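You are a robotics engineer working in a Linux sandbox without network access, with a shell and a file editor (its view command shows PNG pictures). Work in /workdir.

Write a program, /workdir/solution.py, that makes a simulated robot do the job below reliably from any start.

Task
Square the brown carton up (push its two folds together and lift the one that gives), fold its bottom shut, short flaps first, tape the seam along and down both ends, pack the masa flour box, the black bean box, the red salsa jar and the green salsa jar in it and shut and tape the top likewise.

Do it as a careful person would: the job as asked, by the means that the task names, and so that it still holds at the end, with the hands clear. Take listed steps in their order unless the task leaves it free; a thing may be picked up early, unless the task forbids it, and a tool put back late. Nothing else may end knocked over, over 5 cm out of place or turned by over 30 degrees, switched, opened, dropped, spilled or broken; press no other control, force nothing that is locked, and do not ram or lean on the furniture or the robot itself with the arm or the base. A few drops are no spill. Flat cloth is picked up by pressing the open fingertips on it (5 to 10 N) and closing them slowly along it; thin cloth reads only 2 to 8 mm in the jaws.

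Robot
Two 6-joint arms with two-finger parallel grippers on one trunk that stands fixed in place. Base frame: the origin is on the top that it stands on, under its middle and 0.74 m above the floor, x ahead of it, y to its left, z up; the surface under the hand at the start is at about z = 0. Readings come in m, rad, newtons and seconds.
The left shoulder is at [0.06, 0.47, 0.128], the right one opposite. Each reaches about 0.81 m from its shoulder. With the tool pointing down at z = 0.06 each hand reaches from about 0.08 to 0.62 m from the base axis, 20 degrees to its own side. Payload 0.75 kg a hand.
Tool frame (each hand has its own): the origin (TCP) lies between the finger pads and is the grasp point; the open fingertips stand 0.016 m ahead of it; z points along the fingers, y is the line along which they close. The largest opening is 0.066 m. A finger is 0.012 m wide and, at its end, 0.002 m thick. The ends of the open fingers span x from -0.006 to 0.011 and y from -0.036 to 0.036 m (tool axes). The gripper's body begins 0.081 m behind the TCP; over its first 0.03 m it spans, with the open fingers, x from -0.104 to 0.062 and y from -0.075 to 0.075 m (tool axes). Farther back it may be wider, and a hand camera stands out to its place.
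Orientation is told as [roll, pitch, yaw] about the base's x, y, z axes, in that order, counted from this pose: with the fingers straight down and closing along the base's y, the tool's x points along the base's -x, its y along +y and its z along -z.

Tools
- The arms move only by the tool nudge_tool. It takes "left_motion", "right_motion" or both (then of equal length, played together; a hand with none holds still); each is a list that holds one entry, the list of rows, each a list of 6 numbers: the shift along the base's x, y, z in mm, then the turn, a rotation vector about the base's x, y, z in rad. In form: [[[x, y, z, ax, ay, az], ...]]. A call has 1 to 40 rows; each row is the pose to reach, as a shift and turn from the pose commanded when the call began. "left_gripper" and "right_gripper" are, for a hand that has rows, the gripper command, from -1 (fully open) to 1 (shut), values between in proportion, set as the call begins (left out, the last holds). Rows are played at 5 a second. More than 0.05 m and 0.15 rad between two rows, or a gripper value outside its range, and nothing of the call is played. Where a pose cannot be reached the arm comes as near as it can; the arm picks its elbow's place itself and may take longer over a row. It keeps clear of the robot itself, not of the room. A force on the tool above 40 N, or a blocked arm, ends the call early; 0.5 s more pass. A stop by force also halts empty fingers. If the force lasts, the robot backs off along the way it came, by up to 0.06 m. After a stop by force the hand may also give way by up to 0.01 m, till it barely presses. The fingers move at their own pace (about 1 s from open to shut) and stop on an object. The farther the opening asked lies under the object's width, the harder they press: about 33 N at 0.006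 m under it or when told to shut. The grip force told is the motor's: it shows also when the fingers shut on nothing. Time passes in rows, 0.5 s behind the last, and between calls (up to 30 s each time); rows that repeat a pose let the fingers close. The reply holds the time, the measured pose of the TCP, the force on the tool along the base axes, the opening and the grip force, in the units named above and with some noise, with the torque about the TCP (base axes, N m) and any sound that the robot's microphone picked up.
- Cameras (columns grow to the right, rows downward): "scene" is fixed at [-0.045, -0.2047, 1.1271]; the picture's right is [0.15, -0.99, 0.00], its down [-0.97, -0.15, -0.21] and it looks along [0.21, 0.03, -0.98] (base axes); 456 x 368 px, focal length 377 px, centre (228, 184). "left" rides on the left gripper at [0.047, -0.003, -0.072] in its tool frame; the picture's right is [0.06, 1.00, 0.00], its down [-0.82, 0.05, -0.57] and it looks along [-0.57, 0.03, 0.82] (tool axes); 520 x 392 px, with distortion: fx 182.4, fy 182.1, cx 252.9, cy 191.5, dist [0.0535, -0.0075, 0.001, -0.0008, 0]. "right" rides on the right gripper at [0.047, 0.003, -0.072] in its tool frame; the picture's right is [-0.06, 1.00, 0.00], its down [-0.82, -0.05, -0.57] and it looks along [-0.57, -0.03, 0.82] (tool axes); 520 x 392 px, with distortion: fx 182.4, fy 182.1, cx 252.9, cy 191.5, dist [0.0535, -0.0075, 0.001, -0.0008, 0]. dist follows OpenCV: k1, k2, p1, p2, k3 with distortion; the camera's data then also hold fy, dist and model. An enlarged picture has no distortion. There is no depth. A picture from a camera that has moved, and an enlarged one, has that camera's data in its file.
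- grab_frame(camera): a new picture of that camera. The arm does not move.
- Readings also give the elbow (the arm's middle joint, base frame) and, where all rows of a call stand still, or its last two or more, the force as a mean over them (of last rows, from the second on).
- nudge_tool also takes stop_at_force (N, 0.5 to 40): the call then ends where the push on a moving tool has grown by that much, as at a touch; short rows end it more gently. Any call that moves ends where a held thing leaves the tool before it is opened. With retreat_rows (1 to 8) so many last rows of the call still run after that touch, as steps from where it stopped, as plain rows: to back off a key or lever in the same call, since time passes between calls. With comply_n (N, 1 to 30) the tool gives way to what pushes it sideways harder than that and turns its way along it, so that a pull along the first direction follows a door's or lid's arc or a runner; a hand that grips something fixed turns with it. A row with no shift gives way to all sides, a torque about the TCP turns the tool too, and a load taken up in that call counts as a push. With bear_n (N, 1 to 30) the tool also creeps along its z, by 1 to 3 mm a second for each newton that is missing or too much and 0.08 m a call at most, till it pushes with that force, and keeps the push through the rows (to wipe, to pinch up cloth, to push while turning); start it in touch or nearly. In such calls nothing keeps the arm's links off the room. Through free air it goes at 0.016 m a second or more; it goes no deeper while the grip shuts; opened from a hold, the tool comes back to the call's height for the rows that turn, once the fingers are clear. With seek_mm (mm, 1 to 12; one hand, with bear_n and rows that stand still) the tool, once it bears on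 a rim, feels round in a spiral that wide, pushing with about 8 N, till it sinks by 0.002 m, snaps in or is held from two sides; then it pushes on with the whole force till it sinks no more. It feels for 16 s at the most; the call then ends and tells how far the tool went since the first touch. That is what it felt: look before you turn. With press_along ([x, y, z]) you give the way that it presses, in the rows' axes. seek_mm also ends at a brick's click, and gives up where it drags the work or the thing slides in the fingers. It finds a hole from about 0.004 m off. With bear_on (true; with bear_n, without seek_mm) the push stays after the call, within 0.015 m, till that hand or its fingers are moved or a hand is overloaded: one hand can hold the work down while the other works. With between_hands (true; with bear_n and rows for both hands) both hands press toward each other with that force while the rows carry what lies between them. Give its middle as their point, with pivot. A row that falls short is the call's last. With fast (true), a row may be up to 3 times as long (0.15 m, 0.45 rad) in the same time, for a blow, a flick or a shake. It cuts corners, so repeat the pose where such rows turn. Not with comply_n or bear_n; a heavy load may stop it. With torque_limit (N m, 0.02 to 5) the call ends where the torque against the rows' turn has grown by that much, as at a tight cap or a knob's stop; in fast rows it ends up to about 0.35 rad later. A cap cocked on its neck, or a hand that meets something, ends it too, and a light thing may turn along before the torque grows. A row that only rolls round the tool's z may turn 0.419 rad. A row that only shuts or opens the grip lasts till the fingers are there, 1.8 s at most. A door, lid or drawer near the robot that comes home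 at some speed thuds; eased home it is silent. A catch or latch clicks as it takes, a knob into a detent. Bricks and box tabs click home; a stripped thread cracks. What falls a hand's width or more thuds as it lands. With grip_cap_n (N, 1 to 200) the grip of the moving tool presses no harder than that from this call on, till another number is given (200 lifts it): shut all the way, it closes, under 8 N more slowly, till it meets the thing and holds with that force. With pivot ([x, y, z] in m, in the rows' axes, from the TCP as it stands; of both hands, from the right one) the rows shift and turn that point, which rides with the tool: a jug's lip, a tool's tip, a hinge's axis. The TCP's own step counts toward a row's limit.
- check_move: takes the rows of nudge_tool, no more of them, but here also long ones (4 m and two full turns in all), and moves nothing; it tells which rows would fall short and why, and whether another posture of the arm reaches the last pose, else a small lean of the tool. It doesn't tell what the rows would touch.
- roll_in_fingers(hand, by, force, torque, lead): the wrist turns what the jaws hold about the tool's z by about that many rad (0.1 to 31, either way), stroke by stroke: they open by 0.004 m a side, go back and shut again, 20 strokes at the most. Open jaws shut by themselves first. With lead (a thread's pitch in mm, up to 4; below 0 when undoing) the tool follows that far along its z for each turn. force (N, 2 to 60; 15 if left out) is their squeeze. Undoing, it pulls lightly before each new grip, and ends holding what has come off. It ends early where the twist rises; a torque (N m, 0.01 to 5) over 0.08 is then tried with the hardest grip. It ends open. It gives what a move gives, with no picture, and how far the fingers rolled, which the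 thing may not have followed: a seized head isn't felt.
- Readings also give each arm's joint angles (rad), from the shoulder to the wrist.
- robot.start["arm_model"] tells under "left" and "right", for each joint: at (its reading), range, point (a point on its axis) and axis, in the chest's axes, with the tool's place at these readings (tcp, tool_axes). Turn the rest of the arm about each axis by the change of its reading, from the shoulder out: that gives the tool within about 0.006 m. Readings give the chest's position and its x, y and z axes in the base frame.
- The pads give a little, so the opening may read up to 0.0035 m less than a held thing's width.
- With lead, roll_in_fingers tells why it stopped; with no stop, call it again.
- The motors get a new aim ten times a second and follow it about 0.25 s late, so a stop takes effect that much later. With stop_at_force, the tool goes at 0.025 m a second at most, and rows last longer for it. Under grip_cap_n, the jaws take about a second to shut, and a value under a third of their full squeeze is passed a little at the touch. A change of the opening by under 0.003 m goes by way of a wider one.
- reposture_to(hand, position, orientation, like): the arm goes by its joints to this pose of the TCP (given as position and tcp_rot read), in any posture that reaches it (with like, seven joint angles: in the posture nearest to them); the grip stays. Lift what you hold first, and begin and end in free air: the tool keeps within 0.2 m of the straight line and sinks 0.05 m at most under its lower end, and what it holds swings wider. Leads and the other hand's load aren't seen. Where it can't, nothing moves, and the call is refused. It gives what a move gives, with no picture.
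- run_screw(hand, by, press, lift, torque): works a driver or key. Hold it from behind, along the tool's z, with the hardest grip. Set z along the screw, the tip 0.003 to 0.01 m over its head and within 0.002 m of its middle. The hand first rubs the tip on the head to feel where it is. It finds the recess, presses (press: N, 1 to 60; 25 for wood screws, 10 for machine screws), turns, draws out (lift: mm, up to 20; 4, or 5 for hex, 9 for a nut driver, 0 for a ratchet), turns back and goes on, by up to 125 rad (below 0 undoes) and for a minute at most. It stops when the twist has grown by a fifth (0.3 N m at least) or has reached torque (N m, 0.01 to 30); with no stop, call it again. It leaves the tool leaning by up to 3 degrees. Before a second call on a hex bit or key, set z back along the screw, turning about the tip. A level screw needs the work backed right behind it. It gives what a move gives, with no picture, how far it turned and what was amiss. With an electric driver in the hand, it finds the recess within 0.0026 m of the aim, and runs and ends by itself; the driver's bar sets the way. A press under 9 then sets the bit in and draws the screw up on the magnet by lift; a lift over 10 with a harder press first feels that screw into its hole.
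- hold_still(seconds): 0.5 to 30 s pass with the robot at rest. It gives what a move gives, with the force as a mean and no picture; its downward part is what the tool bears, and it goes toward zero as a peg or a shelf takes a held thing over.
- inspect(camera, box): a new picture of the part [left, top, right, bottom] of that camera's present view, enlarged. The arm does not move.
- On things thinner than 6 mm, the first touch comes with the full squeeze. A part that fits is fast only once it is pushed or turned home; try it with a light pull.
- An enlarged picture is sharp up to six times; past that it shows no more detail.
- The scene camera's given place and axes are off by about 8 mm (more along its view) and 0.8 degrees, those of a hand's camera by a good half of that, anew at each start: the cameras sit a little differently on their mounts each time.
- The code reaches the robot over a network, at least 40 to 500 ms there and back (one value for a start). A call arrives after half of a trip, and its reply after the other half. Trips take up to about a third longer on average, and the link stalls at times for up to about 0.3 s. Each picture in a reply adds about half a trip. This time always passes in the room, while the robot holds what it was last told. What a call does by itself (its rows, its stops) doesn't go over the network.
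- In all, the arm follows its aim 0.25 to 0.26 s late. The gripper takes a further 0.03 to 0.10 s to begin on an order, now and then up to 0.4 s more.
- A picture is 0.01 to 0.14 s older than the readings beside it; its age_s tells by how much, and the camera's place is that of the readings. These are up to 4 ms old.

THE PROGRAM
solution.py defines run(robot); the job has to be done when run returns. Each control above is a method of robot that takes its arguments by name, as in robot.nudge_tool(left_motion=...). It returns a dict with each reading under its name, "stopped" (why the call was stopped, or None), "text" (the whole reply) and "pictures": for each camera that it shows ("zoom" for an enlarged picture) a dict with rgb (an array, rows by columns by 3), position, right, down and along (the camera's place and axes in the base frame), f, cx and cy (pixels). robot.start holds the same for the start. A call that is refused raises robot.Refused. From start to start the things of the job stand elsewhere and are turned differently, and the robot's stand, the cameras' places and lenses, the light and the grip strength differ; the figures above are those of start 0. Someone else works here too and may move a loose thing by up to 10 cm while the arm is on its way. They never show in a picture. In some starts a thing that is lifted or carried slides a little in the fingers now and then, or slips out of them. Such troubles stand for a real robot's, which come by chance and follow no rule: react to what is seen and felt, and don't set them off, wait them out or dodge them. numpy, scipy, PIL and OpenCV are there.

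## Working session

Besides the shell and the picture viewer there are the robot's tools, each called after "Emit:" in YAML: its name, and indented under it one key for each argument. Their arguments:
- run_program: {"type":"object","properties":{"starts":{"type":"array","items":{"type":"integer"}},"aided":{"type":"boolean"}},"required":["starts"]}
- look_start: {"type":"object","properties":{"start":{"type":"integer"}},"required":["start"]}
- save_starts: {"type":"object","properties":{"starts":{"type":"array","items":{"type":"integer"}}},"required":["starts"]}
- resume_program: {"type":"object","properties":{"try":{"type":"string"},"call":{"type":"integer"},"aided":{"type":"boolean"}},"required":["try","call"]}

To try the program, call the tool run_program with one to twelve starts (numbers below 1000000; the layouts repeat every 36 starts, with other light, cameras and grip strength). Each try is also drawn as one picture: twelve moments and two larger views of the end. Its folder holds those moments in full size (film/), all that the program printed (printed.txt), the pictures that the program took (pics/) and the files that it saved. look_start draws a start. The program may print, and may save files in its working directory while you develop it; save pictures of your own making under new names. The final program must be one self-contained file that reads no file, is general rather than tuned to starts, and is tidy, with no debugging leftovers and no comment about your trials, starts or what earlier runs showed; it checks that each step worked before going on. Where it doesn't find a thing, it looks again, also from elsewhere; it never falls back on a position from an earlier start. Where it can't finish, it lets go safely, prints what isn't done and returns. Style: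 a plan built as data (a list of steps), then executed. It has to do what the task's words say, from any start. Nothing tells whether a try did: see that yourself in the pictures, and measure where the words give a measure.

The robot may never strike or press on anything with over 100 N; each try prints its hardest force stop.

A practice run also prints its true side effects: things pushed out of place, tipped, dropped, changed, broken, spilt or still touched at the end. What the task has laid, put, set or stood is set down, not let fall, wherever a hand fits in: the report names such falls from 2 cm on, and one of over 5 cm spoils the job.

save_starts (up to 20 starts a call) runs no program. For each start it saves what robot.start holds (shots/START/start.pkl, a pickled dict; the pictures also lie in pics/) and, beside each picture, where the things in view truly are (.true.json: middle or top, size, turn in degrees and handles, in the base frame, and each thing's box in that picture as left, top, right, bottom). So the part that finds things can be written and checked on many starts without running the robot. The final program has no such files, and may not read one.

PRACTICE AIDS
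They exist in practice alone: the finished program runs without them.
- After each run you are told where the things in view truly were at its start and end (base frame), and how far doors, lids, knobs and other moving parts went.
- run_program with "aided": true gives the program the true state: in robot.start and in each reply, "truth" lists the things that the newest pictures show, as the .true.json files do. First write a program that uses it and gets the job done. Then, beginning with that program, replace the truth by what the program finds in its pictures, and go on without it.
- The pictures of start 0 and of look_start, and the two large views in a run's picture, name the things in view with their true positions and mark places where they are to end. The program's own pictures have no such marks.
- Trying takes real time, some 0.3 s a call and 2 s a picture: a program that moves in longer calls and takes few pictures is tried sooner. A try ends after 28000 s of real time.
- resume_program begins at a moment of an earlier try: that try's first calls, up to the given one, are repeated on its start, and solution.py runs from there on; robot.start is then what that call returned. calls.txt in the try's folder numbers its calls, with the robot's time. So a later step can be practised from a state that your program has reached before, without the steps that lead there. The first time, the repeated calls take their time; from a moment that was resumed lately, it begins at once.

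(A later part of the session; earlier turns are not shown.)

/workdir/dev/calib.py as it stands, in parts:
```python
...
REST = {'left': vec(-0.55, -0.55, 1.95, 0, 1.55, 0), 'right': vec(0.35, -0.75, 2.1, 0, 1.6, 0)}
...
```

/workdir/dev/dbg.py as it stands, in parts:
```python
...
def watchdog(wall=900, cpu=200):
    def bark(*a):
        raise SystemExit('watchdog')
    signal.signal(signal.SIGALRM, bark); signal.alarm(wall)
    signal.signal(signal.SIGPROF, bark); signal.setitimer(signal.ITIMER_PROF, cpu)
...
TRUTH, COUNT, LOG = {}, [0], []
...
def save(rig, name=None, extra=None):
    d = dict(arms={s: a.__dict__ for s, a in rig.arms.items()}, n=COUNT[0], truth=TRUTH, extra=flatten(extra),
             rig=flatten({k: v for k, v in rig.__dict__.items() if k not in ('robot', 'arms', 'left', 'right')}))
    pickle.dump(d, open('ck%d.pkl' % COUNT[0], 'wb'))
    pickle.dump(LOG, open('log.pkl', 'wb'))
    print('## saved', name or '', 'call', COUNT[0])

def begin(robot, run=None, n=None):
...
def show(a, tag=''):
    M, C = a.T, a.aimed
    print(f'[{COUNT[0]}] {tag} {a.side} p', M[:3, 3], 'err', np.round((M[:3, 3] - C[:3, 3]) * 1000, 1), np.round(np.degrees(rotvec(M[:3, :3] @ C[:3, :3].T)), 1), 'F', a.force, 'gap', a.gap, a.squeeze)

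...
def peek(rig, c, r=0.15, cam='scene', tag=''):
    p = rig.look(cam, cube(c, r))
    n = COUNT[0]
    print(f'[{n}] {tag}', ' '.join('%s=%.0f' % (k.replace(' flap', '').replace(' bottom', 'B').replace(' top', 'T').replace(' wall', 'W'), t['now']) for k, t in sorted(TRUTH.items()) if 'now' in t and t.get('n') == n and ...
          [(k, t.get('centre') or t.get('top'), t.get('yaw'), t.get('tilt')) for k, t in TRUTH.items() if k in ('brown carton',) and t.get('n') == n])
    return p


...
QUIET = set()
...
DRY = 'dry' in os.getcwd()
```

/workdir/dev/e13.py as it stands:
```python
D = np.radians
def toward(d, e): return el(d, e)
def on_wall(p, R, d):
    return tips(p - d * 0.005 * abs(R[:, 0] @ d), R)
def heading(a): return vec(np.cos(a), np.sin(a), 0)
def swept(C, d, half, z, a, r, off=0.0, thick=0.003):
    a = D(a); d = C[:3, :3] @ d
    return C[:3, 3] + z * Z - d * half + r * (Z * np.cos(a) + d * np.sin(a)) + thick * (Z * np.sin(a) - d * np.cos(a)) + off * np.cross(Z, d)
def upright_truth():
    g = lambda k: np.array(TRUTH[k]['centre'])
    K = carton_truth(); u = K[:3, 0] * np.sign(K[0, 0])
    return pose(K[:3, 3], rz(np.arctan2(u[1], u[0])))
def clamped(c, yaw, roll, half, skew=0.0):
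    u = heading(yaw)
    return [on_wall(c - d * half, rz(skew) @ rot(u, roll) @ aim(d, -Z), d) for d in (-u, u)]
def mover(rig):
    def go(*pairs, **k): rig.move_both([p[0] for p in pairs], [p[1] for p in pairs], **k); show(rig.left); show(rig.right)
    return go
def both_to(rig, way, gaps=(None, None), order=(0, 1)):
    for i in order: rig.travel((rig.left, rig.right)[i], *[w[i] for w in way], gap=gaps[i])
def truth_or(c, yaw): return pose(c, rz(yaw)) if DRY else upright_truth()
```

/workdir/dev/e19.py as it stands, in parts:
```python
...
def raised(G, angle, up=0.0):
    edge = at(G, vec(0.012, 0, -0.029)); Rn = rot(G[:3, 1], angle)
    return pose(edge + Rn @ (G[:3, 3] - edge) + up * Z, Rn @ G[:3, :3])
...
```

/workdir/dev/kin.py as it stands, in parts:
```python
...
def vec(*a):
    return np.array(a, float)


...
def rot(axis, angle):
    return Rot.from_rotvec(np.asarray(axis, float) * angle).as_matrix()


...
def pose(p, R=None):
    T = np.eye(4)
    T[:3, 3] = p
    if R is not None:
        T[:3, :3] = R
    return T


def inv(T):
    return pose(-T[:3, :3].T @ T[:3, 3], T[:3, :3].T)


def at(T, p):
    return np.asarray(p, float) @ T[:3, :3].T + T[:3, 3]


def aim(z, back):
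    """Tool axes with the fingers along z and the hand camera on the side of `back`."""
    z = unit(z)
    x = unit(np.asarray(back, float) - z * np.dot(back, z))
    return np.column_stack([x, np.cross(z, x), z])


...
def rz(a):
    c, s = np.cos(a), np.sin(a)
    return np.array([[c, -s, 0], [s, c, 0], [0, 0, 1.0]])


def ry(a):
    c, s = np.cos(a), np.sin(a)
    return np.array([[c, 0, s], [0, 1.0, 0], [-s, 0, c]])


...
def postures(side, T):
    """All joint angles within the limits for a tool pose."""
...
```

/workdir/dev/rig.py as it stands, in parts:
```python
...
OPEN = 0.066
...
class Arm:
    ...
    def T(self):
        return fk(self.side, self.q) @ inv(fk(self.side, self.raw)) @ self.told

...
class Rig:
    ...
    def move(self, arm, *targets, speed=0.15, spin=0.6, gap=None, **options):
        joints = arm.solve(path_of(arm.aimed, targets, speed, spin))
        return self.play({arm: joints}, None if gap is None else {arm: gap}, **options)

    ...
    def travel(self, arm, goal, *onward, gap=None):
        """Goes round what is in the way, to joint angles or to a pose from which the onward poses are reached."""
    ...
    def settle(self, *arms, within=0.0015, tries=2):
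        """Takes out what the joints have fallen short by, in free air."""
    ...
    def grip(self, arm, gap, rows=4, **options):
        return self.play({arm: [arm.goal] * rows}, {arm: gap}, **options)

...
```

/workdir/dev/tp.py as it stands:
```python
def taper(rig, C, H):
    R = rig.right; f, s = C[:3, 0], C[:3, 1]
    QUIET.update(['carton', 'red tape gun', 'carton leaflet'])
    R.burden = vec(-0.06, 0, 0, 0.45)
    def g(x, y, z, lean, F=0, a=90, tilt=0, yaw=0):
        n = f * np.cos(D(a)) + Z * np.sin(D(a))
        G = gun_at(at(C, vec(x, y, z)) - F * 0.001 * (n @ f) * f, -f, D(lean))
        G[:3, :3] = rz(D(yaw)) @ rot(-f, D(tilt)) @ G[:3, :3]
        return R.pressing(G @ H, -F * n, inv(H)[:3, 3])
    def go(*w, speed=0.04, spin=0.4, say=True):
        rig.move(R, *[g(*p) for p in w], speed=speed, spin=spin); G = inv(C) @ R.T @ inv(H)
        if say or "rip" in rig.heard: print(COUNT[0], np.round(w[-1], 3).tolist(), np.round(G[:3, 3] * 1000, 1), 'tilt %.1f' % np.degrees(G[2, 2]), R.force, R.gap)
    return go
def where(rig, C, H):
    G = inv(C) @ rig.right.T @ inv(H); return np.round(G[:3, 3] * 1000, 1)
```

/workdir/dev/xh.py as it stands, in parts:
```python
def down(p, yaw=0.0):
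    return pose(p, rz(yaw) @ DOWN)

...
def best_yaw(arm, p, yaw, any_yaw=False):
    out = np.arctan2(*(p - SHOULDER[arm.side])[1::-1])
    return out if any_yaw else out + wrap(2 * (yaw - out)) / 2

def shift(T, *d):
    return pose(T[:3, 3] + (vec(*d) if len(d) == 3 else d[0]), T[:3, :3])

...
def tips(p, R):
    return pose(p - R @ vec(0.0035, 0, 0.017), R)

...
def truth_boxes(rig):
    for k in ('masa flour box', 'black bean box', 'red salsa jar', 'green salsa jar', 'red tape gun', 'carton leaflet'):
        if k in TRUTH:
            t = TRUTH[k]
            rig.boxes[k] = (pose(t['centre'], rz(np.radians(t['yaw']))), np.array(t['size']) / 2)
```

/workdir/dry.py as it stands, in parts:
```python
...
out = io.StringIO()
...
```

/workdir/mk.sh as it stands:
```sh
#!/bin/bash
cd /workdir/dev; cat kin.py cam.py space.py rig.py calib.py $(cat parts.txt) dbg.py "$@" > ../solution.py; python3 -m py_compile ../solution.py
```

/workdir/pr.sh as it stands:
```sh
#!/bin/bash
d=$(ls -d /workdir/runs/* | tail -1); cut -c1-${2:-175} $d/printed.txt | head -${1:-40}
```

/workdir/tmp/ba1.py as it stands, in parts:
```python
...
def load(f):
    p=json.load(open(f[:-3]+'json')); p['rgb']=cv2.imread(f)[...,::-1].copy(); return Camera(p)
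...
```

```bash
cd /workdir; ./pr.sh 34 | cut -c1-120; ./mont.py last '*zoom*' 3 520 -3:
```

```text
[208]  left p [ 0.1863 -0.0162  0.1932] err [ 1.4 -1.9 20.4] [-2.6 -1.   0. ] F [-1.4  7.6 13. ] gap 0.0647 0.0
209 [0.135, 0.004, 0.003, -15.0] [132.    3.2  -0.7] tilt 0.4 [ 2.2  2.  -0.4] 0.0218
212 [0.12, 0.004, 0.003, -15.0, 4.0, 0.0] [119.    3.3   4.9] tilt 0.1 [20.2 14.4 -3.1] 0.0219
   !! 213 ['heard: rip']
213 [0.12, -0.003, 0.003, -15.0, 5.0, 0.0] [115.5  -2.    5. ] tilt -0.1 [20.8 14.1 -3.1] 0.0219
   !! 214 ['heard: rip']
214 [0.12, 0.004, 0.016, -15.0, 4.0, 0.0] [116.    6.   18.4] tilt 0.2 [20.2 16.2 -2. ] 0.0219
215 [0.12, 0.004, 0.028, -15.0, 4.0, 0.0] [116.4   6.   30.3] tilt 0.1 [21.4 15.7 -1.5] 0.0219
216 [0.12, -0.003, 0.028, -15.0, 5.0, 0.0] [115.8  -1.9  29.2] tilt -0.1 [21.7 14.4 -0.8] 0.022
217 [0.12, 0.011, 0.028, -15.0, 5.0, 0.0] [115.4  13.1  29.3] tilt 0.1 [22.3 16.6 -1.8] 0.022
   !! 218 ['heard: rip']
218 [0.12, 0.004, 0.041, -15.0, 4.0, 0.0] [116.8   5.1  43.1] tilt 0.1 [21.8 16.9 -0.8] 0.0216
219 [0.098, 0.004, 0.073, -5.0] [100.9   3.3  75.9] tilt -0.1 [15.2 13.2  0.1] 0.0215
   !! 220 ['heard: rip']
220 [0.096, 0.004, 0.066, -5.0, 5.0, 90.0] [101.5   3.6  67.3] tilt -0.2 [5.6 3.9 6.8] 0.0216
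   !! 221 ['heard: rip']
221 [0.079, 0.005, 0.066, -5.0, 5.0, 90.0] [81.8  4.7 67.2] tilt 0.1 [4.1 3.5 6.6] 0.0215
   !! 222 ['heard: rip']
222 [0.061, 0.005, 0.066, -5.0, 5.0, 90.0] [64.   4.7 67.2] tilt 0.2 [2.7 2.6 6.6] 0.0215
   !! 223 ['heard: rip']
223 [0.044, 0.006, 0.066, -5.0, 5.0, 90.0] [47.   8.  66.3] tilt -0.4 [5.5 5.8 8.1] 0.0215
   !! 224 ['heard: rip']
224 [0.026, 0.006, 0.066, -5.0, 5.0, 90.0] [29.6  7.  66.3] tilt -0.1 [8.5 5.3 8. ] 0.0215
[225]  backB=90 backW=90 frontB=90 leftB=90 rightB=90 rightW=90 [('brown carton', [0.223, 0.076, 0.126], -164.0, 90)]
## saved  call 225
   !! 228 ['heard: rip']
228 [0.009, 0.006, 0.066, -1.719, 5.0, 90.0] [12.   7.2 66.1] tilt 0.0 [2.5 3.4 6.2] 0.0215
   !! 229 ['heard: rip']
229 [-0.009, 0.007, 0.066, 3.385, 5.0, 90.0] [-5.2  6.6 65.9] tilt 0.1 [1.9 0.4 4.4] 0.0215
   !! 230 ['heard: rip']
230 [-0.026, 0.007, 0.066, 8.49, 5.0, 90.0] [-23.4   8.2  65.5] tilt -0.0 [-0.3  0.8  2.2] 0.0215
   !! 231 ['heard: rip']
231 [-0.044, 0.007, 0.066, 13.594, 5.0, 90.0] [-41.3   7.7  65.6] tilt 0.1 [1.6 1.  4.3] 0.0215
   !! 232 ['heard: rip']
/workdir/runs/055_start0 3
```

View /workdir/tmp/m.png

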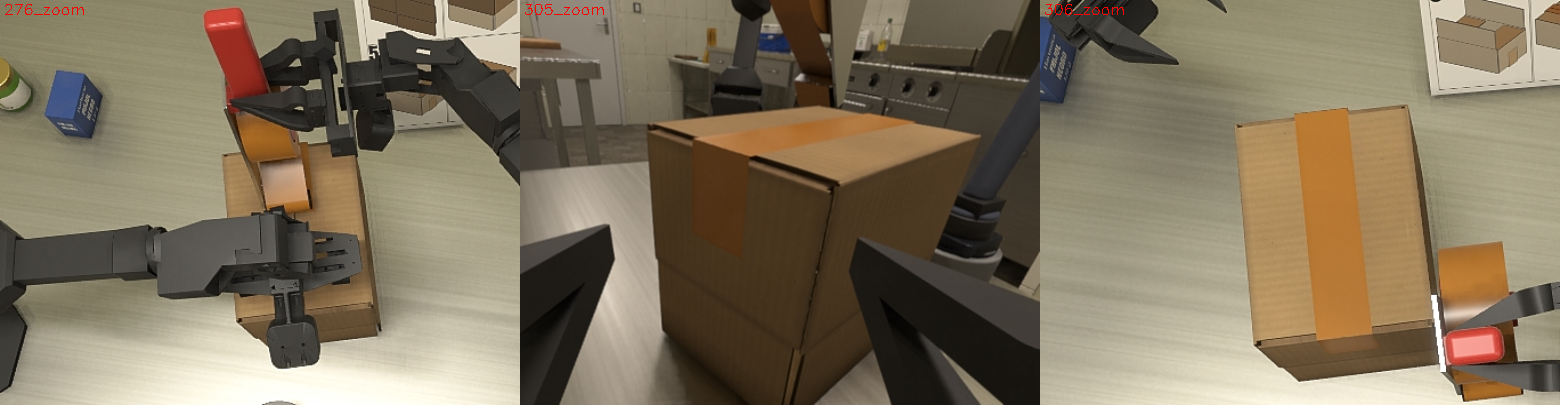

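```bash
cd /workdir; python3 - <<'EOF'
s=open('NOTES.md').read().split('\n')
s=[l for l in s if not l.startswith('- TAPE')]
s.append("- TAPE SOLVED (e30.py, run 055): one landing (hop) per cell, 'rip' = stuck; 12 top cells (17.5 mm) + 3 per wall (z_C 5,23,40); roller centre is ~6 mm further from plate than gun frame (aim y=+.005), window +-13 mm; tilt/yaw free; miss = too little force -> retry harder. ck 055@252 = bottom taped, gun in hand")
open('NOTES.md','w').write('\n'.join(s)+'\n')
EOF
cd dev; cat > e31.py <<'EOF'
def put_back(rig, G, H):
    R = rig.right
    way = [shift(G @ H, 0.07 * Z), shift(G @ H, 0.001 * Z)] + [raised(G, D(a), 0.002) @ H for a in range(15, 61, 15)] + [shift(raised(G, D(65), 0.04), 0, 0.04, 0) @ H, shift(raised(G, D(90), 0.1), 0, 0.25, 0) @ H]
    rig.move(R, *way[:0:-1], speed=0.1); show(R)
    R.burden = np.zeros(4)
    rig.grip(R, 0.05); rig.move(R, way[0])
def run(robot):
    watchdog(800)
    rig, (C, H) = begin(robot, 55, 252)
    L, R = rig.left, rig.right; f, s = C[:3, 0], C[:3, 1]; spot = C[:3, 3]; go = mover(rig)
    yaw = D(-87); G = pose(vec(0.328, -0.435, 0.03) + rz(yaw) @ vec(0.141, -0.055, 0), rz(yaw))
    put_back(rig, G, H)
    peek(rig, G[:3, 3], 0.2); truth_boxes(rig)
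    rig.boxes['carton'] = (C, vec(0.108, 0.078, 0.126))
    def held(c, roll, e, half):
        Q = rot(s, D(roll)); out = []
        for d in (-s, s):
            Rh = aim(d, Z) @ ry(D(-e))
            out.append(on_wall(c + Q @ (-0.005 * Z) - d * half, Q @ Rh, d))
        return out
    low = vec(*spot[:2], 0.053); high = vec(*spot[:2], 0.185)
    way = [held(spot, 0, 15, 0.11), held(spot, 0, 15, 0.073), held(high, 0, 0, 0.073)] + [held(high, r, 0, 0.073) for r in range(30, 181, 30)] + [held(low, 180, -20, 0.073), held(low, 180, -20, 0.10)]
    print(way[0][0])
    both_to(rig, way, (OPEN, OPEN), (1, 0)); rig.settle(L, R)
    go(way[1], speed=0.04); go(*way[2:6], speed=0.1); peek(rig, spot, 0.2)
    go(*way[6:-1], speed=0.1); go(way[-1], speed=0.05); peek(rig, spot, 0.2)
    C = pose(vec(*spot[:2], 0.054), C[:3, :3])
    save(rig, extra=C)
    rig.boxes['carton'] = (C, vec(0.108, 0.078, 0.126))
    def long(a, up=0): return [tips(swept(C, d, 0.075, 0.051, a, 0.058, thick=-0.004) + up * Z, aim(-Z * np.cos(D(25)) + (C[:3, :3] @ d) * np.sin(D(25)), C[:3, :3] @ d)) for d in (-Y, Y)]
    way = [long(15, 0.04)] + [long(a) for a in np.linspace(15, -90, 8)]
    both_to(rig, way); rig.settle(L, R)
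    go(*way[1:5], speed=0.06); peek(rig, spot, 0.2)
    go(*way[5:], speed=0.06); peek(rig, spot, 0.2)
    go(*way[-2:2:-1], long(-20, 0.05)); peek(rig, spot, 0.2)
    save(rig, extra=C)
EOF
../mk.sh xh.py e13.py e19.py tp.py e31.py; ../dry.py | cut -c1-150 | tail -40
```

```text
   ~~ 253 right {'red tape gun': -38}
   ~~ 254 right {'red tape gun': -38}
   ~~ 255 right {'red tape gun': -29}
   ~~ 263 left {'carton': -6}
   ~~ 263 right {'carton': -6}
   ~~ 264 left {'carton': -7}
   ~~ 264 right {'carton': -7}
   ~~ 266 left {'carton': -7}
   ~~ 266 right {'red tape gun': -13, 'carton': -7}
   ~~ 267 left {'carton': 3}
   ~~ 267 right {'carton': 3}
   ~~ 273 right {'red tape gun': -42}
   ~~ 275 left {'carton': -23}
   ~~ 275 right {'red tape gun': -42, 'carton': -23}
   ~~ 277 right {'red tape gun': -36}
   ~~ 279 left {'carton': 3}
   ~~ 279 right {'red tape gun': -40, 'carton': 3} 
dry run OK, calls 280
```

Emit:
resume_program:
  try: "055_start0"
  call: 252
  aided: true

```text
start 0: the program ran to its end; ended at 629 s after 33 calls; force stops 1, the hardest at 40 N; side effects: none; picture: runs/056_start0/film.png
truly, at the start (base frame, m): masa flour box middle [0.235, 0.176, 0.038], turned 149.0 degrees; brown carton inside top [0.012, -0.191, 0.079], turned -89.0 degrees; black bean box middle [0.312, -0.132, 0.033], turned 86.0 degrees; red salsa jar middle [0.41, 0.084, 0.036], turned 130.0 degrees; green salsa jar middle [0.223, -0.033, 0.036], turned 179.0 degrees; red tape gun middle [0.328, -0.435, 0.029], turned -87.0 degrees; brown carton back top flap middle [0.147, -0.339, 0.011], turned to 0.0 degrees (shut 90.0, open 0.0); brown carton back wall middle [0.058, -0.34, 0.011], turned to 178.0 degrees (shut 90.0, open 0.0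); brown carton front top flap middle [0.145, -0.189, 0.002], turned to 0.0 degrees (shut 90.0, open 0.0); brown carton left top flap middle [0.141, -0.159, 0.008], turned to 0.0 degrees (shut 90.0, open 0.0); brown carton back bottom flap middle [-0.031, -0.341, 0.011], turned to 0.0 degrees (shut 90.0, open 0.0); carton leaflet middle [0.603, -0.216, 0.133], turned -76.0 degrees; brown carton left wall middle [0.056, -0.16, 0.008], turned to 2.0 degrees (shut 90.0, open 0.0)
truly, at the end (base frame, m): brown carton middle [0.211, 0.071, 0.052], turned 17.0 degrees; brown carton inside top [0.234, -0.002, 0.008], turned 17.0 degrees; black bean box middle [0.423, 0.371, 0.033], turned -179.0 degrees; red salsa jar middle [0.423, 0.58, 0.036], turned -166.0 degrees; green salsa jar middle [0.437, 0.475, 0.036], turned -109.0 degrees; brown carton back top flap middle [0.264, -0.101, 0.131], turned to -42.8 degrees (shut 90.0, open 0.0); brown carton front top flap middle [0.204, 0.095, 0.131], turned to -42.1 degrees (shut 90.0, open 0.0); brown carton right top flap middle [0.336, 0.029, 0.137], turned to 0.0 degrees (shut 90.0, open 0.0); brown carton back wall middle [0.257, -0.076, 0.052], turned to 90.1 degrees (shut 90.0, open 0.0); brown carton left top flap middle [0.132, -0.034, 0.137], turned to 0.2 degrees (shut 90.0, open 0.0); brown carton right wall middle [0.336, 0.029, 0.052], turned to 89.9 degrees (shut 90.0, open 0.0); brown carton left wall middle [0.132, -0.034, 0.052], turned to 89.9 degrees (shut 90.0, open 0.0); brown carton back bottom flap middle [0.245, -0.039, 0.002], turned to 90.2 degrees (shut 90.0, open 0.0); brown carton front bottom flap middle [0.222, 0.035, 0.002], turned to 90.2 degrees (shut 90.0, open 0.0); brown carton right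 bottom flap middle [0.299, 0.018, 0.006], turned to 89.9 degrees (shut 90.0, open 0.0); brown carton left bottom flap middle [0.168, -0.023, 0.006], turned to 89.9 degrees (shut 90.0, open 0.0)
truly, parts that move: brown carton back top flap turns from 90 (shut) to 0 (open) degrees: 0 at the start, -83.5 to 1.9 on the way, -42.8 at the end; brown carton back wall turns from 90 (shut) to 0 (open) degrees: 178 at the start, 90 to 178 on the way, 90.1 at the end; brown carton front top flap turns from 90 (shut) to 0 (open) degrees: 0 at the start, -82.3 to 0.3 on the way, -42.1 at the end; brown carton left top flap turns from 90 (shut) to 0 (open) degrees: 0 at the start, 0 to 0.2 on the way, 0.2 at the end; brown carton back bottom flap turns from 90 (shut) to 0 (open) degrees: 0 at the start, 0 to 90.3 on the way, 90.2 at the end; brown carton left wall turns from 90 (shut) to 0 (open) degrees: 2 at the start, 2 to 89.9 on the way, 89.9 at the end; brown carton right bottom flap turns from 90 (shut) to 0 (open) degrees: 89.4 at the start, 89.4 to 90 on the way, 89.9 at the end; brown carton front bottom flap turns from 90 (shut) to 0 (open) degrees: 85.3 at the start, 85.3 to 90.3 on the way, 90.2 at the end
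.6
   ~~ 266 left {'carton': -7}
   ~~ 266 right {'carton': -7}
[266]  left p [0.2129 0.0881 0.1833] err [ 2.2  2.8 -1.7] [0.4 0.2 0.7] F [-1.5  8.7 -8.1] gap 0.0655 0.1
[266]  right p [ 0.267  -0.0899  0.1848] err [ 5.  -2.7 -0.2] [ 0.  -0.2 -0.8] F [ 5.5 -1.8 -3. ] gap 0.0656 0.2
[267]  backB=90 backW=90 frontB=90 leftB=90 leftW=90 rightB=90 rightW=90 [('brown carton', [0.222, 0.074, 0.184], 9.0, 90)]
   ~~ 268 left {'carton': -7}
   ~~ 268 right {'carton': -7}
   !! 268 ['stopped in row 22 (left hand): the force on the tool passed its limit at 40 N (the readings are from after the stop); the commanded pose is now the measured one']
[268]  left p [0.2138 0.0863 0.1228] err [ 0.2  0.5 -0.2] [-0.1  0.1  0.1] F [ 1.1 -3.5 -4.7] gap 0.0656 0.2
[268]  right p [ 0.2786 -0.09    0.1089] err [-0.1  0.3 -0.1] [0.1 0.  0. ] F [ 3.6  1.4 -4.9] gap 0.0659 0.1
   ~~ 269 left {'carton': -3}
   ~~ 269 right {'carton': 4}
[269]  left p [0.2139 0.1131 0.0787] err [ 2.7 -0.  11.6] [-1.5 -0.6  0.2] F [ 0.1 -1.7  3.1] gap 0.0656 0.1
[269]  right p [ 0.2776 -0.1087  0.0891] err [-0.2  1.4 22. ] [ 2.9 -0.9  0.6] F [1.2 1.9 2.7] gap 0.0661 0.1
[270]  backB=90 backW=90 frontB=90 leftB=90 leftW=90 rightB=90 rightW=90 [('brown carton', [0.217, 0.069, 0.052], 16.0, 90)]
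## saved  call 270
   ~~ 280 left {'carton': -23}
   ~~ 280 right {'carton': -23}
[280]  left p [0.2111 0.1028 0.1745] err [-1.8 -5.   3.4] [-0.9 -0.3 -0.3] F [  2.3 -11.2   1.4] gap 0.0655 0.1
[280]  right p [ 0.2711 -0.0979  0.1744] err [-5.   6.9  3.3] [0.9 0.1 0.2] F [ 4.1 12.4  1. ] gap 0.0656 0.0
[281]  backB=90 backT=-28 backW=90 frontB=90 frontT=-30 leftW=90 rightB=90 rightW=90 [('brown carton', [0.211, 0.071, 0.052], 17.0, 90)]
[282]  left p [0.2053 0.1352 0.1278] err [ 1.7 -3.7  4.9] [-1.  -0.4  0. ] F [ 0.1 -2.5  6.6] gap 0.0656 0.0
[282]  right p [ 0.2831 -0.1314  0.127 ] err [-2.3  4.5  4.1] [ 0.8 -0.   0. ] F [0.3 3.7 7.1] gap 0.0659 0.1
[283]  backB=90 backT=-84 backW=90 frontB=90 frontT=-82 leftW=90 rightB=90 rightW=90 [('brown carton', [0.211, 0.071, 0.052], 17.0, 90)]
   ~~ 284 left {'carton': 3}
   ~~ 284 right {'carton': 3}
[284]  left p [0.2159 0.0982 0.2256] err [ 0.3 -0.6  0.8] [-0.  -0.1 -0. ] F [-0.5 -0.2 -5.2] gap 0.0656 0.1
[284]  right p [ 0.2738 -0.096   0.2243] err [ 0.4 -0.3 -0.5] [-0.1  0.   0.1] F [-1.1  0.3 -5. ] gap 0.0658 0.1
[285]  backB=90 backT=-43 backW=90 frontB=90 frontT=-42 leftW=90 rightB=90 rightW=90 [('brown carton', [0.211, 0.071, 0.052], 17.0, 90)]
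## saved  call 285
```

```bash
cd /workdir; ./pr.sh 14 | cut -c1-150; ./mont.py last '*zoom*' 3 520 -6:
```

```text
   ~~ 253 right {'red tape gun': -38}
[253]  right p [ 0.3131 -0.4015  0.028 ] err [ 4.6 -0.7  2.5] [ 0.2 -0.8 -0.6] F [1.1 0.  2.3] gap 0.0217 33.2
   ~~ 254 right {'red tape gun': -38}
   ~~ 255 right {'red tape gun': -29}
[256]  backB=90 backW=90 frontB=90 leftB=90 rightB=90 rightW=90 [('brown carton', [0.223, 0.075, 0.127], -164.0, 90)]
[[ 0.0738 -0.9585  0.2755  0.2078]
 [-0.2481 -0.2852 -0.9258  0.1248]
 [ 0.9659  0.     -0.2588  0.1225]
 [ 0.      0.      0.      1.    ]]
   ~~ 259 right {'red tape gun': 4}
   ~~ 263 right {'red tape gun': 4}
   ~~ 264 right {'red tape gun': 4}
   ~~ 265 left {'carton': -6}
   ~~ 265 right {'carton': -6}
/workdir/runs/056_start0 6
```

View /workdir/tmp/m.png

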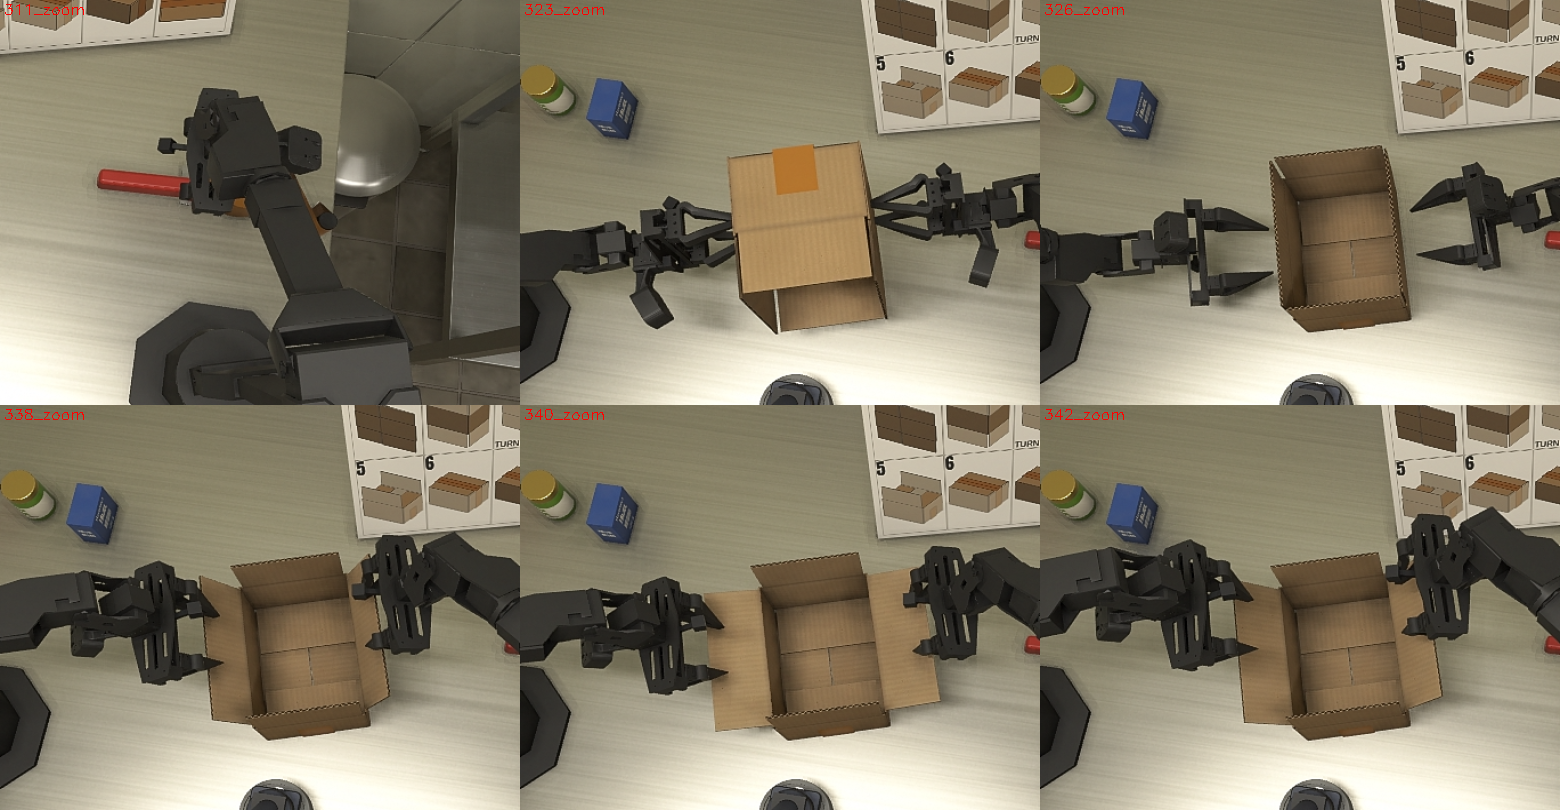

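```bash
cd /workdir; cat lib.py; cat > tmp/a.py <<'EOF'
from lib import *
import pickle
L=pickle.load(open('runs/056_start0/log.pkl','rb'))
for e in L[4:12]:
    for s,v in e.items(): print(s, np.round(v[0],2), np.round(v[1],2), v[4])
C=pose((0.245,0.002,0.053),rz(np.radians(16))); s=C[:3,1]
for z,e in ((0.185,0),(0.12,10),(0.09,15),(0.06,20),(0.06,10),(0.06,0)):
    d=-s; T=pose(vec(0.245,0.002,z)-d*0.09, aim(d,-Z)@ry(np.radians(e)))
    print(z,e,T[2,2].round(2),[np.round(q,2) for q in postures('left',T)])
EOF
PYTHONPATH=. python3 tmp/a.py; tail -32 runs/056_start0/calls.txt | head -22 | cut -c1-200
```

```text
"""Offline access to the solution's parts."""
import os, signal
_src = ''.join(open('/workdir/dev/' + f).read() for f in ['kin.py', 'cam.py', 'space.py', 'rig.py', 'calib.py'] + open('/workdir/dev/parts.txt').read().split() + ['dbg.py', 'xh.py', 'e13.py'])
exec(compile(_src, 'lib_src', 'exec')); signal.alarm(0); signal.setitimer(signal.ITIMER_PROF, 0)
open('/workdir/tmp/lib_src', 'w').write(_src)
254 542.3 s nudge_tool
255 543.9 s nudge_tool
256 544.3 s inspect
257 550.3 s nudge_tool
258 552.1 s reposture_to
259 557.0 s nudge_tool
260 565.3 s nudge_tool
261 566.9 s reposture_to
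262 569.6 s nudge_tool
263 570.8 s nudge_tool
264 572.0 s nudge_tool
265 573.9 s nudge_tool
266 578.5 s nudge_tool
267 579.0 s inspect
268 584.4 s nudge_tool
269 586.7 s nudge_tool
270 587.2 s inspect
271 588.6 s reposture_to
272 598.2 s nudge_tool
273 602.8 s nudge_tool
274 604.4 s reposture_to
275 608.5 s nudge_toolTraceback (most recent call last):
  File "/workdir/tmp/a.py", line 1, in <module>
    from lib import *
  File "/workdir/lib.py", line 4, in <module>
    exec(compile(_src, 'lib_src', 'exec')); signal.alarm(0); signal.setitimer(signal.ITIMER_PROF, 0)
    ~~~~^^^^^^^^^^^^^^^^^^^^^^^^^^^^^^^^^^
  File "lib_src", line 140, in <module>
ModuleNotFoundError: No module named 'cv2'
```

```bash
cd /workdir; head -3 dry.py mont.py; which -a python python3; PYTHONPATH=/workdir:$PYTHONPATH python3 tmp/a.py; echo $PYTHONPATH
```

```text
==> dry.py <==
#!/usr/bin/env python3
"""Kinematic dry run of solution.py (experiments with truth from a checkpoint): reach errors only."""
import sys, os, pickle, numpy as np, runpy, io, contextlib

==> mont.py <==
#!/usr/bin/env python3
"""mont.py run pattern cols width [first:last:step] -> tmp/m.png"""
import sys, glob, cv2, numpy as np, os
/bin/python
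/bin/python3
right [ 0.53  0.24  2.21 -1.55 -1.21 -2.42] [ 0.53  0.23  2.21 -1.55 -1.21 -2.41] [0.1 1.9 2.9]
left [-0.75 -0.15  2.41  0.13  0.2   1.5 ] [-0.76 -0.14  2.41  0.15  0.2   1.48] [-0.1 -1.   3.2]
left [-1.05 -0.09  2.7   0.32 -0.79  2.97] [-1.05 -0.09  2.7   0.32 -0.79  2.97] [ 1.7 -0.2  2.2]
left [-1.05 -0.09  2.7   0.32 -0.79  2.97] [-1.05 -0.09  2.7   0.32 -0.8   2.98] [ 2.3 -6.  -3.9]
right [ 0.53  0.24  2.21 -1.55 -1.21 -2.42] [ 0.53  0.24  2.2  -1.56 -1.21 -2.42] [-5.4 -3.   1.5]
right [ 0.53  0.24  2.21 -1.55 -1.21 -2.42] [ 0.53  0.24  2.21 -1.56 -1.21 -2.42] [1.8 1.2 2.1]
left [-1.09  0.    2.57  0.28 -0.76  2.99] [-1.08 -0.    2.58  0.28 -0.77  2.99] [-4.3 17.2  5.6]
right [ 0.64  0.27  2.17 -1.48 -1.14 -2.41] [ 0.63  0.26  2.17 -1.48 -1.15 -2.41] [ -4.1 -14.4   3.1]
left [-1.12 -0.06  2.59  0.2  -0.97  1.46] [-1.12 -0.06  2.59  0.19 -0.96  1.47] [-1.5  8.7 -8.1]
right [ 0.64  0.21  2.2  -1.31 -1.34 -0.87] [ 0.62  0.21  2.2  -1.31 -1.34 -0.88] [ 5.5 -1.8 -3. ]
left [-1.09  0.18  2.56  0.24 -0.83 -0.1 ] [-1.1   0.06  2.59  0.25 -0.9  -0.1 ] [ 1.1 -3.5 -4.7]
right [ 0.66  0.38  2.17 -1.46 -1.08  0.63] [ 0.62  0.32  2.18 -1.43 -1.18  0.66] [ 3.6  1.4 -4.9]
0.185 0 0.0 [array([-1.06, -0.05,  2.58,  0.28, -0.98, -0.16]), array([-1.06, -0.05,  2.58, -2.87,  0.98,  2.98])]
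0.12 10 -0.17 [array([-1.07,  0.08,  2.59,  0.27, -0.94, -0.13]), array([-1.07,  0.08,  2.59, -2.87,  0.94,  3.02])]
0.09 15 -0.26 [array([-1.07,  0.14,  2.58,  0.27, -0.91, -0.11]), array([-1.07,  0.14,  2.58, -2.87,  0.91,  3.03])]
0.06 20 -0.34 [array([-1.08,  0.21,  2.56,  0.27, -0.87, -0.1 ]), array([-1.08,  0.21,  2.56, -2.88,  0.87,  3.04])]
0.06 10 -0.17 [array([-1.07,  0.35,  2.59,  0.24, -1.2 , -0.05])]
0.06 0 0.0 [array([-1.06,  0.52,  2.57,  0.23, -1.52, -0.01])]
```

```bash
cd /workdir; cat > tmp/lay.py <<'EOF'
import numpy as np, itertools
from scipy.optimize import minimize
rng=np.random.default_rng(1)
# name: half along tool x, half along closing, top, round
I={'masa':(42.5,22.5,85,0),'bean':(35,20,75,0),'j1':(27,27,82,1),'j2':(27,27,82,1)}
DEPTH=18
def R(a): return np.array([[np.cos(a),-np.sin(a)],[np.sin(a),np.cos(a)]])
def outline(n):
    a,b,_,r=I[n]
    if r: t=np.linspace(0,2*np.pi,24,endpoint=False); return np.c_[a*np.cos(t),a*np.sin(t)]
    t=np.linspace(-1,1,7); return np.vstack([np.c_[a*t,b+0*t],np.c_[a*t,-b+0*t],np.c_[a+0*t,b*t],np.c_[-a+0*t,b*t]])
def fingers(n,z):
    h=max(z-(I[n][2]-DEPTH),0); w=I[n][1]+3+2+0.51*h; x=5+0.3*h
    return np.array([(i*x,j*w) for i in(-1,0,1) for j in (-1,1)])
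def sd(n,s,P):
    p=(P-s[:2])@R(s[2]); a,b,_,r=I[n]
    if r: return np.linalg.norm(p,axis=1)-a
    d=abs(p)-(a,b); return np.linalg.norm(d.clip(0),axis=1)+d.max(1).clip(None,0)
def gaps(order,S):
    g=[]
    for i,n in enumerate(order):
        w=lambda P:P@R(S[i][2]).T+S[i][:2]
        g.append(((105,75)-abs(w(outline(n)))).min()); g.append(((105,75)-abs(w(fingers(n,105)))).min()+3)
        for j in range(i):
            m=order[j]; g.append(sd(m,S[j],w(outline(n))).min()); g.append(sd(m,S[j],w(fingers(n,I[m][2]))).min()+3)
            g.append(sd(m,S[j],S[i][None,:2])[0]-15)
    return np.array(g)
res=[]
for order in {tuple('j1' if x=='j2' else x for x in o) for o in itertools.permutations(I)}:
  for yaws in itertools.product((0,np.pi/2),repeat=4):
    for k in range(3):
        x0=np.r_[rng.uniform(-1,1,(4,2)).ravel()*np.tile((60,40),4),0]
        S=lambda x:np.c_[x[:8].reshape(4,2),yaws]
        r=minimize(lambda x:-x[8],x0,method='SLSQP',constraints={'type':'ineq','fun':lambda x:gaps(order,S(x))-x[8]},options={'maxiter':25})
        res.append((gaps(order,S(r.x)).min(),order,np.round(S(r.x)*(1,1,57.3)).astype(int).tolist()))
res.sort(key=lambda r:-r[0])
for r in res[:8]: print(round(r[0],1),r[1:])
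EOF
timeout 550 python3 tmp/lay.py
```

```text
8.7 (('j1', 'j1', 'bean', 'masa'), [[-24, 38, 90], [46, -39, 90], [46, 31, 90], [-54, -22, 0]])
6.2 (('bean', 'j1', 'masa', 'j1'), [[24, -34, 90], [3, 34, 90], [-53, -13, 90], [72, 19, 0]])
5.7 (('j1', 'bean', 'j1', 'masa'), [[72, 1, 0], [4, 23, 0], [31, -42, 90], [-44, -25, 0]])
5.3 (('masa', 'j1', 'j1', 'bean'), [[-18, 12, 90], [50, 40, 90], [-73, -20, 0], [52, -35, 90]])
5.1 (('j1', 'j1', 'masa', 'bean'), [[-35, -43, 90], [50, 42, 90], [40, -23, 0], [-41, 23, 0]])
5.0 (('j1', 'masa', 'j1', 'bean'), [[50, -43, 90], [-56, -26, 90], [-2, -15, 0], [60, 24, 0]])
4.5 (('j1', 'masa', 'j1', 'bean'), [[-15, 15, 0], [52, -27, 0], [-73, 21, 0], [50, 35, 90]])
4.0 (('j1', 'j1', 'masa', 'bean'), [[-19, 44, 90], [29, -35, 90], [-50, -28, 90], [58, 24, 0]])
```

```bash
cd /workdir/dev; python3 - <<'EOF'
s=open('e31.py').read()
open('pb.py','w').write(s[:s.index('def run')])
EOF
cat > e32.py <<'EOF'
def run(robot):
    watchdog(800)
    rig, (C, H) = begin(robot, 55, 252)
    L, R = rig.left, rig.right; f, s = C[:3, 0], C[:3, 1]; spot = C[:3, 3]; go = mover(rig)
    yaw = D(-87); G = pose(vec(0.328, -0.435, 0.03) + rz(yaw) @ vec(0.141, -0.055, 0), rz(yaw))
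    put_back(rig, G, H)
    peek(rig, G[:3, 3], 0.2); truth_boxes(rig); QUIET.update(['carton', 'red tape gun'])
    rig.boxes['red tape gun'] = (pose((0.328, -0.435, 0.03), rz(yaw)), vec(0.155, 0.065, 0.03))
    rig.boxes['carton'] = (C, vec(0.108, 0.078, 0.126))
    save(rig, extra=C)
    def held(c, roll, e, half):
        Q = rot(s, D(roll)); out = []
        for d in (-s, s):
            Rh = aim(d, Z) @ ry(D(-e))
            out.append(on_wall(c + Q @ (-0.005 * Z) - d * half, Q @ Rh, d))
        return out
    up = lambda z: vec(*spot[:2], z); high = up(0.185)
    way = [held(spot, 0, 15, 0.11), held(spot, 0, 15, 0.074), held(high, 0, 0, 0.074)] + [held(high, r, 0, 0.074) for r in range(30, 181, 30)]
    land = [held(up(z), 180, -15, 0.074) for z in (0.1, 0.08, 0.07, 0.062, 0.056, 0.053)] + [held(up(0.053), 180, -15, 0.10)]
    both_to(rig, way + land, (OPEN, OPEN), (1, 0)); rig.settle(L, R)
    go(way[1], speed=0.04); go(*way[2:], speed=0.1); peek(rig, spot, 0.2)
    for w in land: go(w, speed=0.05); print(TRUTH['brown carton']['centre'])
    peek(rig, spot, 0.2)
    C = pose(up(0.052), C[:3, :3]) if DRY else upright_truth(); f, s = C[:3, 0], C[:3, 1]; print(C)
    rig.boxes['carton'] = (C, vec(0.108, 0.078, 0.126))
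    save(rig, extra=C)
    for axis, half, z, back, end in ((Y, 0.075, 0.051, s, -90), (X, 0.105, 0.047, -f, -52)):
        def flaps(a, h=0): return [tips(swept(C, d, half, z, a, 0.058, thick=-0.006) + h * Z, aim(-Z * np.cos(D(t)) + (C[:3, :3] @ d) * np.sin(D(t)), back)) for d, t in ((-axis, 12 if axis is Y else 0), (axis, 12))]
        way = [flaps(15, 0.035)] + [flaps(a) for a in np.linspace(15, end, 8)]
        if axis is Y: both_to(rig, way)
        else: both_to(rig, way, order=(0, 1))
        rig.settle(L, R); print(L.q, R.q)
        go(*way[1:], speed=0.06); print(L.q, R.q)
        go(*way[-2:2:-1], way[0]); peek(rig, spot, 0.2)
        rig.travel(R, REST['right'])
    C = C if DRY else upright_truth(); f, s = C[:3, 0], C[:3, 1]; print(C)
    save(rig, extra=C)
    for name, x, y, back, w in (('masa flour box', -0.05, -0.021, -f, 0.045), ('black bean box', 0.052, -0.019, -f, 0.04), ('red salsa jar', -0.044, 0.039, s, 0.054), ('green salsa jar', 0.044, 0.039, s, 0.054)):
        t = TRUTH[name]; h = t['size'][2]; p = vec(*t['centre'][:2], h - 0.001); del rig.boxes[name]
        A = down(p, best_yaw(L, p, D(t['yaw']), 'jar' in name))
        B = pose(at(C, vec(x, y, -0.044 + h - 0.001)), aim(-Z, back))
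        over = pose(at(C, vec(x * 0.6, 0.1, 0.195)), rot(f, D(-15)) @ B[:3, :3])
        into = [over, shift(B, 0.105 * Z + 0.02 * s), shift(B, 0.08 * Z), B]
        rig.travel(L, shift(A, 0.05 * Z), A, gap=OPEN); rig.settle(L); rig.move(L, A, speed=0.08); rig.grip(L, 0); show(L, name)
        L.burden = vec(0, 0, 0.035, 0.2)
        rig.move(L, shift(A, 0.17 * Z)); rig.travel(L, *into); rig.move(L, *into[1:-1], speed=0.1); rig.settle(L); show(L)
        rig.move(L, B, speed=0.06); show(L); L.burden = np.zeros(4)
        rig.grip(L, w + 0.005); rig.move(L, *into[-2::-1]); rig.travel(L, REST['left'])
        peek(rig, spot, 0.2); print(at(inv(C), TRUTH[name]['centre']), TRUTH[name]['yaw'], TRUTH[name].get('tilt'))
    save(rig, extra=C if DRY else upright_truth())
EOF
../mk.sh xh.py e13.py e19.py pb.py e32.py; ../dry.py | cut -c1-150 | tail -40
```

```text
   ~~ 253 right {'red tape gun': -38}
   ~~ 254 right {'red tape gun': -38}
   ~~ 255 right {'red tape gun': -29}
   ~~ 279 right {'arm': -1}
   ~~ 280 left {'arm': -1}
   ~~ 280 right {'arm': -1}
   ~~ 281 left {'arm': -1}
   ~~ 281 right {'arm': -1} 
dry run OK, calls 333
```

```bash
cd /workdir/dev; sed -i 's/((-axis, 12 if axis is Y else 0), (axis, 12))/((-axis, 15 if axis is Y else 0), (axis, 22 if axis is Y else 15))/' e32.py; ../mk.sh xh.py e13.py e19.py pb.py e32.py; ../dry.py | cut -c1-150 | tail -6
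```

```text
   ~~ 253 right {'red tape gun': -38}
   ~~ 254 right {'red tape gun': -38}
   ~~ 255 right {'red tape gun': -29} 
dry run OK, calls 333
```

Emit:
resume_program:
  try: "055_start0"
  call: 252
  aided: true

```text
start 0: the program ran to its end; ended at 765 s after 90 calls; force stops 0; side effects: none; picture: runs/057_start0/film.png
truly, at the start (base frame, m): masa flour box middle [0.235, 0.176, 0.038], turned 149.0 degrees; brown carton inside top [0.012, -0.191, 0.079], turned -89.0 degrees; black bean box middle [0.312, -0.132, 0.033], turned 86.0 degrees; red salsa jar middle [0.41, 0.084, 0.036], turned 130.0 degrees; green salsa jar middle [0.223, -0.033, 0.036], turned 179.0 degrees; red tape gun middle [0.328, -0.435, 0.029], turned -87.0 degrees; brown carton back top flap middle [0.147, -0.339, 0.011], turned to 0.0 degrees (shut 90.0, open 0.0); brown carton back wall middle [0.058, -0.34, 0.011], turned to 178.0 degrees (shut 90.0, open 0.0); brown carton front top flap middle [0.145, -0.189, 0.002], turned to 0.0 degrees (shut 90.0, open 0.0); brown carton left top flap middle [0.141, -0.159, 0.008], turned to 0.0 degrees (shut 90.0, open 0.0); brown carton back bottom flap middle [-0.031, -0.341, 0.011], turned to 0.0 degrees (shut 90.0, open 0.0); carton leaflet middle [0.603, -0.216, 0.133], turned -76.0 degrees; brown carton left wall middle [0.056, -0.16, 0.008], turned to 2.0 degrees (shut 90.0, open 0.0)
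truly, at the end (base frame, m): brown carton middle [0.2, 0.076, 0.052], turned 15.0 degrees; masa flour box middle [0.18, -0.03, 0.045], turned -165.0 degrees; black bean box middle [0.277, -0.001, 0.04], turned -165.0 degrees; red salsa jar middle [0.168, 0.026, 0.043], turned 102.0 degrees; green salsa jar middle [0.252, 0.048, 0.043], turned 175.0 degrees; red tape gun middle [0.333, -0.439, 0.029], turned -88.0 degrees; brown carton front top flap middle [0.194, 0.1, 0.132], turned to -41.0 degrees (shut 90.0, open 0.0); brown carton back top flap middle [0.247, -0.098, 0.131], turned to -42.5 degrees (shut 90.0, open 0.0); brown carton right top flap middle [0.334, 0.032, 0.136], turned to -17.1 degrees (shut 90.0, open 0.0); brown carton right wall middle [0.323, 0.029, 0.052], turned to 89.9 degrees (shut 90.0, open 0.0); brown carton back wall middle [0.24, -0.073, 0.052], turned to 90.1 degrees (shut 90.0, open 0.0); brown carton front bottom flap middle [0.21, 0.039, 0.002], turned to 90.1 degrees (shut 90.0, open 0.0); brown carton left top flap middle [0.107, -0.029, 0.136], turned to -15.8 degrees (shut 90.0, open 0.0); brown carton right bottom flap middle [0.286, 0.019, 0.006], turned to 89.8 degrees (shut 90.0, open 0.0)
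truly, parts that move: brown carton back top flap turns from 90 (shut) to 0 (open) degrees: 0 at the start, -84.5 to 1.2 on the way, -42.5 at the end; brown carton back wall turns from 90 (shut) to 0 (open) degrees: 178 at the start, 90.1 to 178 on the way, 90.1 at the end; brown carton front top flap turns from 90 (shut) to 0 (open) degrees: 0 at the start, -82.3 to 0.9 on the way, -41 at the end; brown carton left top flap turns from 90 (shut) to 0 (open) degrees: 0 at the start, -36.6 to 0.3 on the way, -15.8 at the end; brown carton back bottom flap turns from 90 (shut) to 0 (open) degrees: 0 at the start, 0 to 90.3 on the way, 90.1 at the end; brown carton left wall turns from 90 (shut) to 0 (open) degrees: 2 at the start, 2 to 89.9 on the way, 89.9 at the end; brown carton left bottom flap turns from 90 (shut) to 0 (open) degrees: 90 at the start, 89.8 to 90 on the way, 89.8 at the end; brown carton front bottom flap turns from 90 (shut) to 0 (open) degrees: 90.3 at the start, 90.1 to 90.3 on the way, 90.1 at the end
.0264  0.2058] err [-0.4 -0.2  0. ] [ 0.2 -0.1  0.1] F [-1.2 -9.8 -3.5] gap 0.0658 0.0
[293]  backB=90 backT=-42 backW=90 frontB=90 frontT=-41 leftB=90 leftT=-16 leftW=90 rightB=90 rightT=-17 rightW=90 [('brown carton', [0.2, 0.076, 0.052], 15.0, 90)]
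[[ 0.9662 -0.258   0.      0.22  ]
 [ 0.258   0.9662  0.      0.0015]
 [ 0.      0.      1.      0.052 ]
 [ 0.      0.      0.      1.    ]]
## saved  call 294
[297] masa flour box left p [0.3868 0.6688 0.0736] err [-0.2 -0.2 -0.4] [-0.2 -0.1 -0.3] F [3.  0.1 3. ] gap 0.0446 32.7
[301]  left p [ 0.1779 -0.0326  0.1621] err [ 0.7 -0.9  0.1] [-0.1 -0.1 -0.1] F [-3.3 13.1 -5.7] gap 0.0446 32.7
[302]  left p [ 0.1777 -0.0316  0.0824] err [0.6 0.1 0.4] [ 0.  -0.1 -0.2] F [ 1.3 -0.4  1.6] gap 0.0446 33.2
[306]  backT=-42 backW=90 frontB=90 frontT=-41 leftT=-16 rightB=90 rightT=-17 rightW=90 [('brown carton', [0.2, 0.076, 0.052], 15.0, 90)]
[-0.0468 -0.0201 -0.007 ] -165.0 0
[311] black bean box left p [0.4228 0.3723 0.0642] err [-0.2  1.3  0.2] [ 0.1 -0.  -0.2] F [ 2.8 -0.9  8.1] gap 0.0396 32.9
[314]  left p [ 0.2755 -0.0035  0.1516] err [ 0.3 -0.  -0.4] [ 0.2 -0.1 -0.1] F [-5.1 12.4 -4.5] gap 0.0396 33.6
[315]  left p [ 0.2757 -0.0026  0.0717] err [ 0.6  0.8 -0.3] [-0.  -0.3  0.1] F [ 0.8 -0.8  2. ] gap 0.0396 32.8
[319]  backT=-42 backW=90 frontB=90 frontT=-41 leftT=-16 rightB=90 rightT=-17 rightW=90 [('brown carton', [0.2, 0.076, 0.052], 15.0, 90)]
[ 0.0544 -0.0171 -0.012 ] -165.0 0
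[322] red salsa jar left p [0.4219 0.5806 0.0702] err [-1.1  0.6 -0.8] [-0.1  0.  -0.2] F [-2.8 -1.1  2.5] gap 0.0529 32.9
[325]  left p [0.168  0.0281 0.1581] err [ 0.5  0.2 -0.9] [-0.1  0.   0.1] F [-3.   9.5 -4. ] gap 0.0529 33.2
[326]  left p [0.1686 0.028  0.0784] err [ 1.2  0.2 -0.6] [0.1 0.  0.2] F [ 0.9 -1.1  1.4] gap 0.0529 32.5
[330]  backT=-42 backW=90 frontB=90 frontT=-41 leftT=-16 rightB=90 rightT=-17 rightW=90 [('brown carton', [0.2, 0.076, 0.052], 15.0, 90)]
[-0.0439  0.0371 -0.009 ] 102.0 0
[333] green salsa jar left p [0.4366 0.4755 0.0703] err [-0.4  0.5 -0.7] [ 0.2 -0.1  0.3] F [-1.1 -0.5  3.8] gap 0.0526 33.4
[337]  left p [0.2527 0.05   0.1581] err [ 0.2 -0.5 -0.9] [-0.1 -0.2 -0. ] F [-3.7 10.8 -4.7] gap 0.0526 33.0
[338]  left p [0.2526 0.0496 0.0796] err [ 0.1 -0.9  0.6] [-0.2 -0.1  0. ] F [ 0.5 -0.8  0.9] gap 0.0526 32.3
[342]  backT=-42 backW=90 frontB=90 frontT=-41 leftT=-16 rightB=90 rightT=-17 rightW=90 [('brown carton', [0.2, 0.076, 0.052], 15.0, 90)]
[ 0.0429  0.0367 -0.009 ] 175.0 0
## saved  call 342
```

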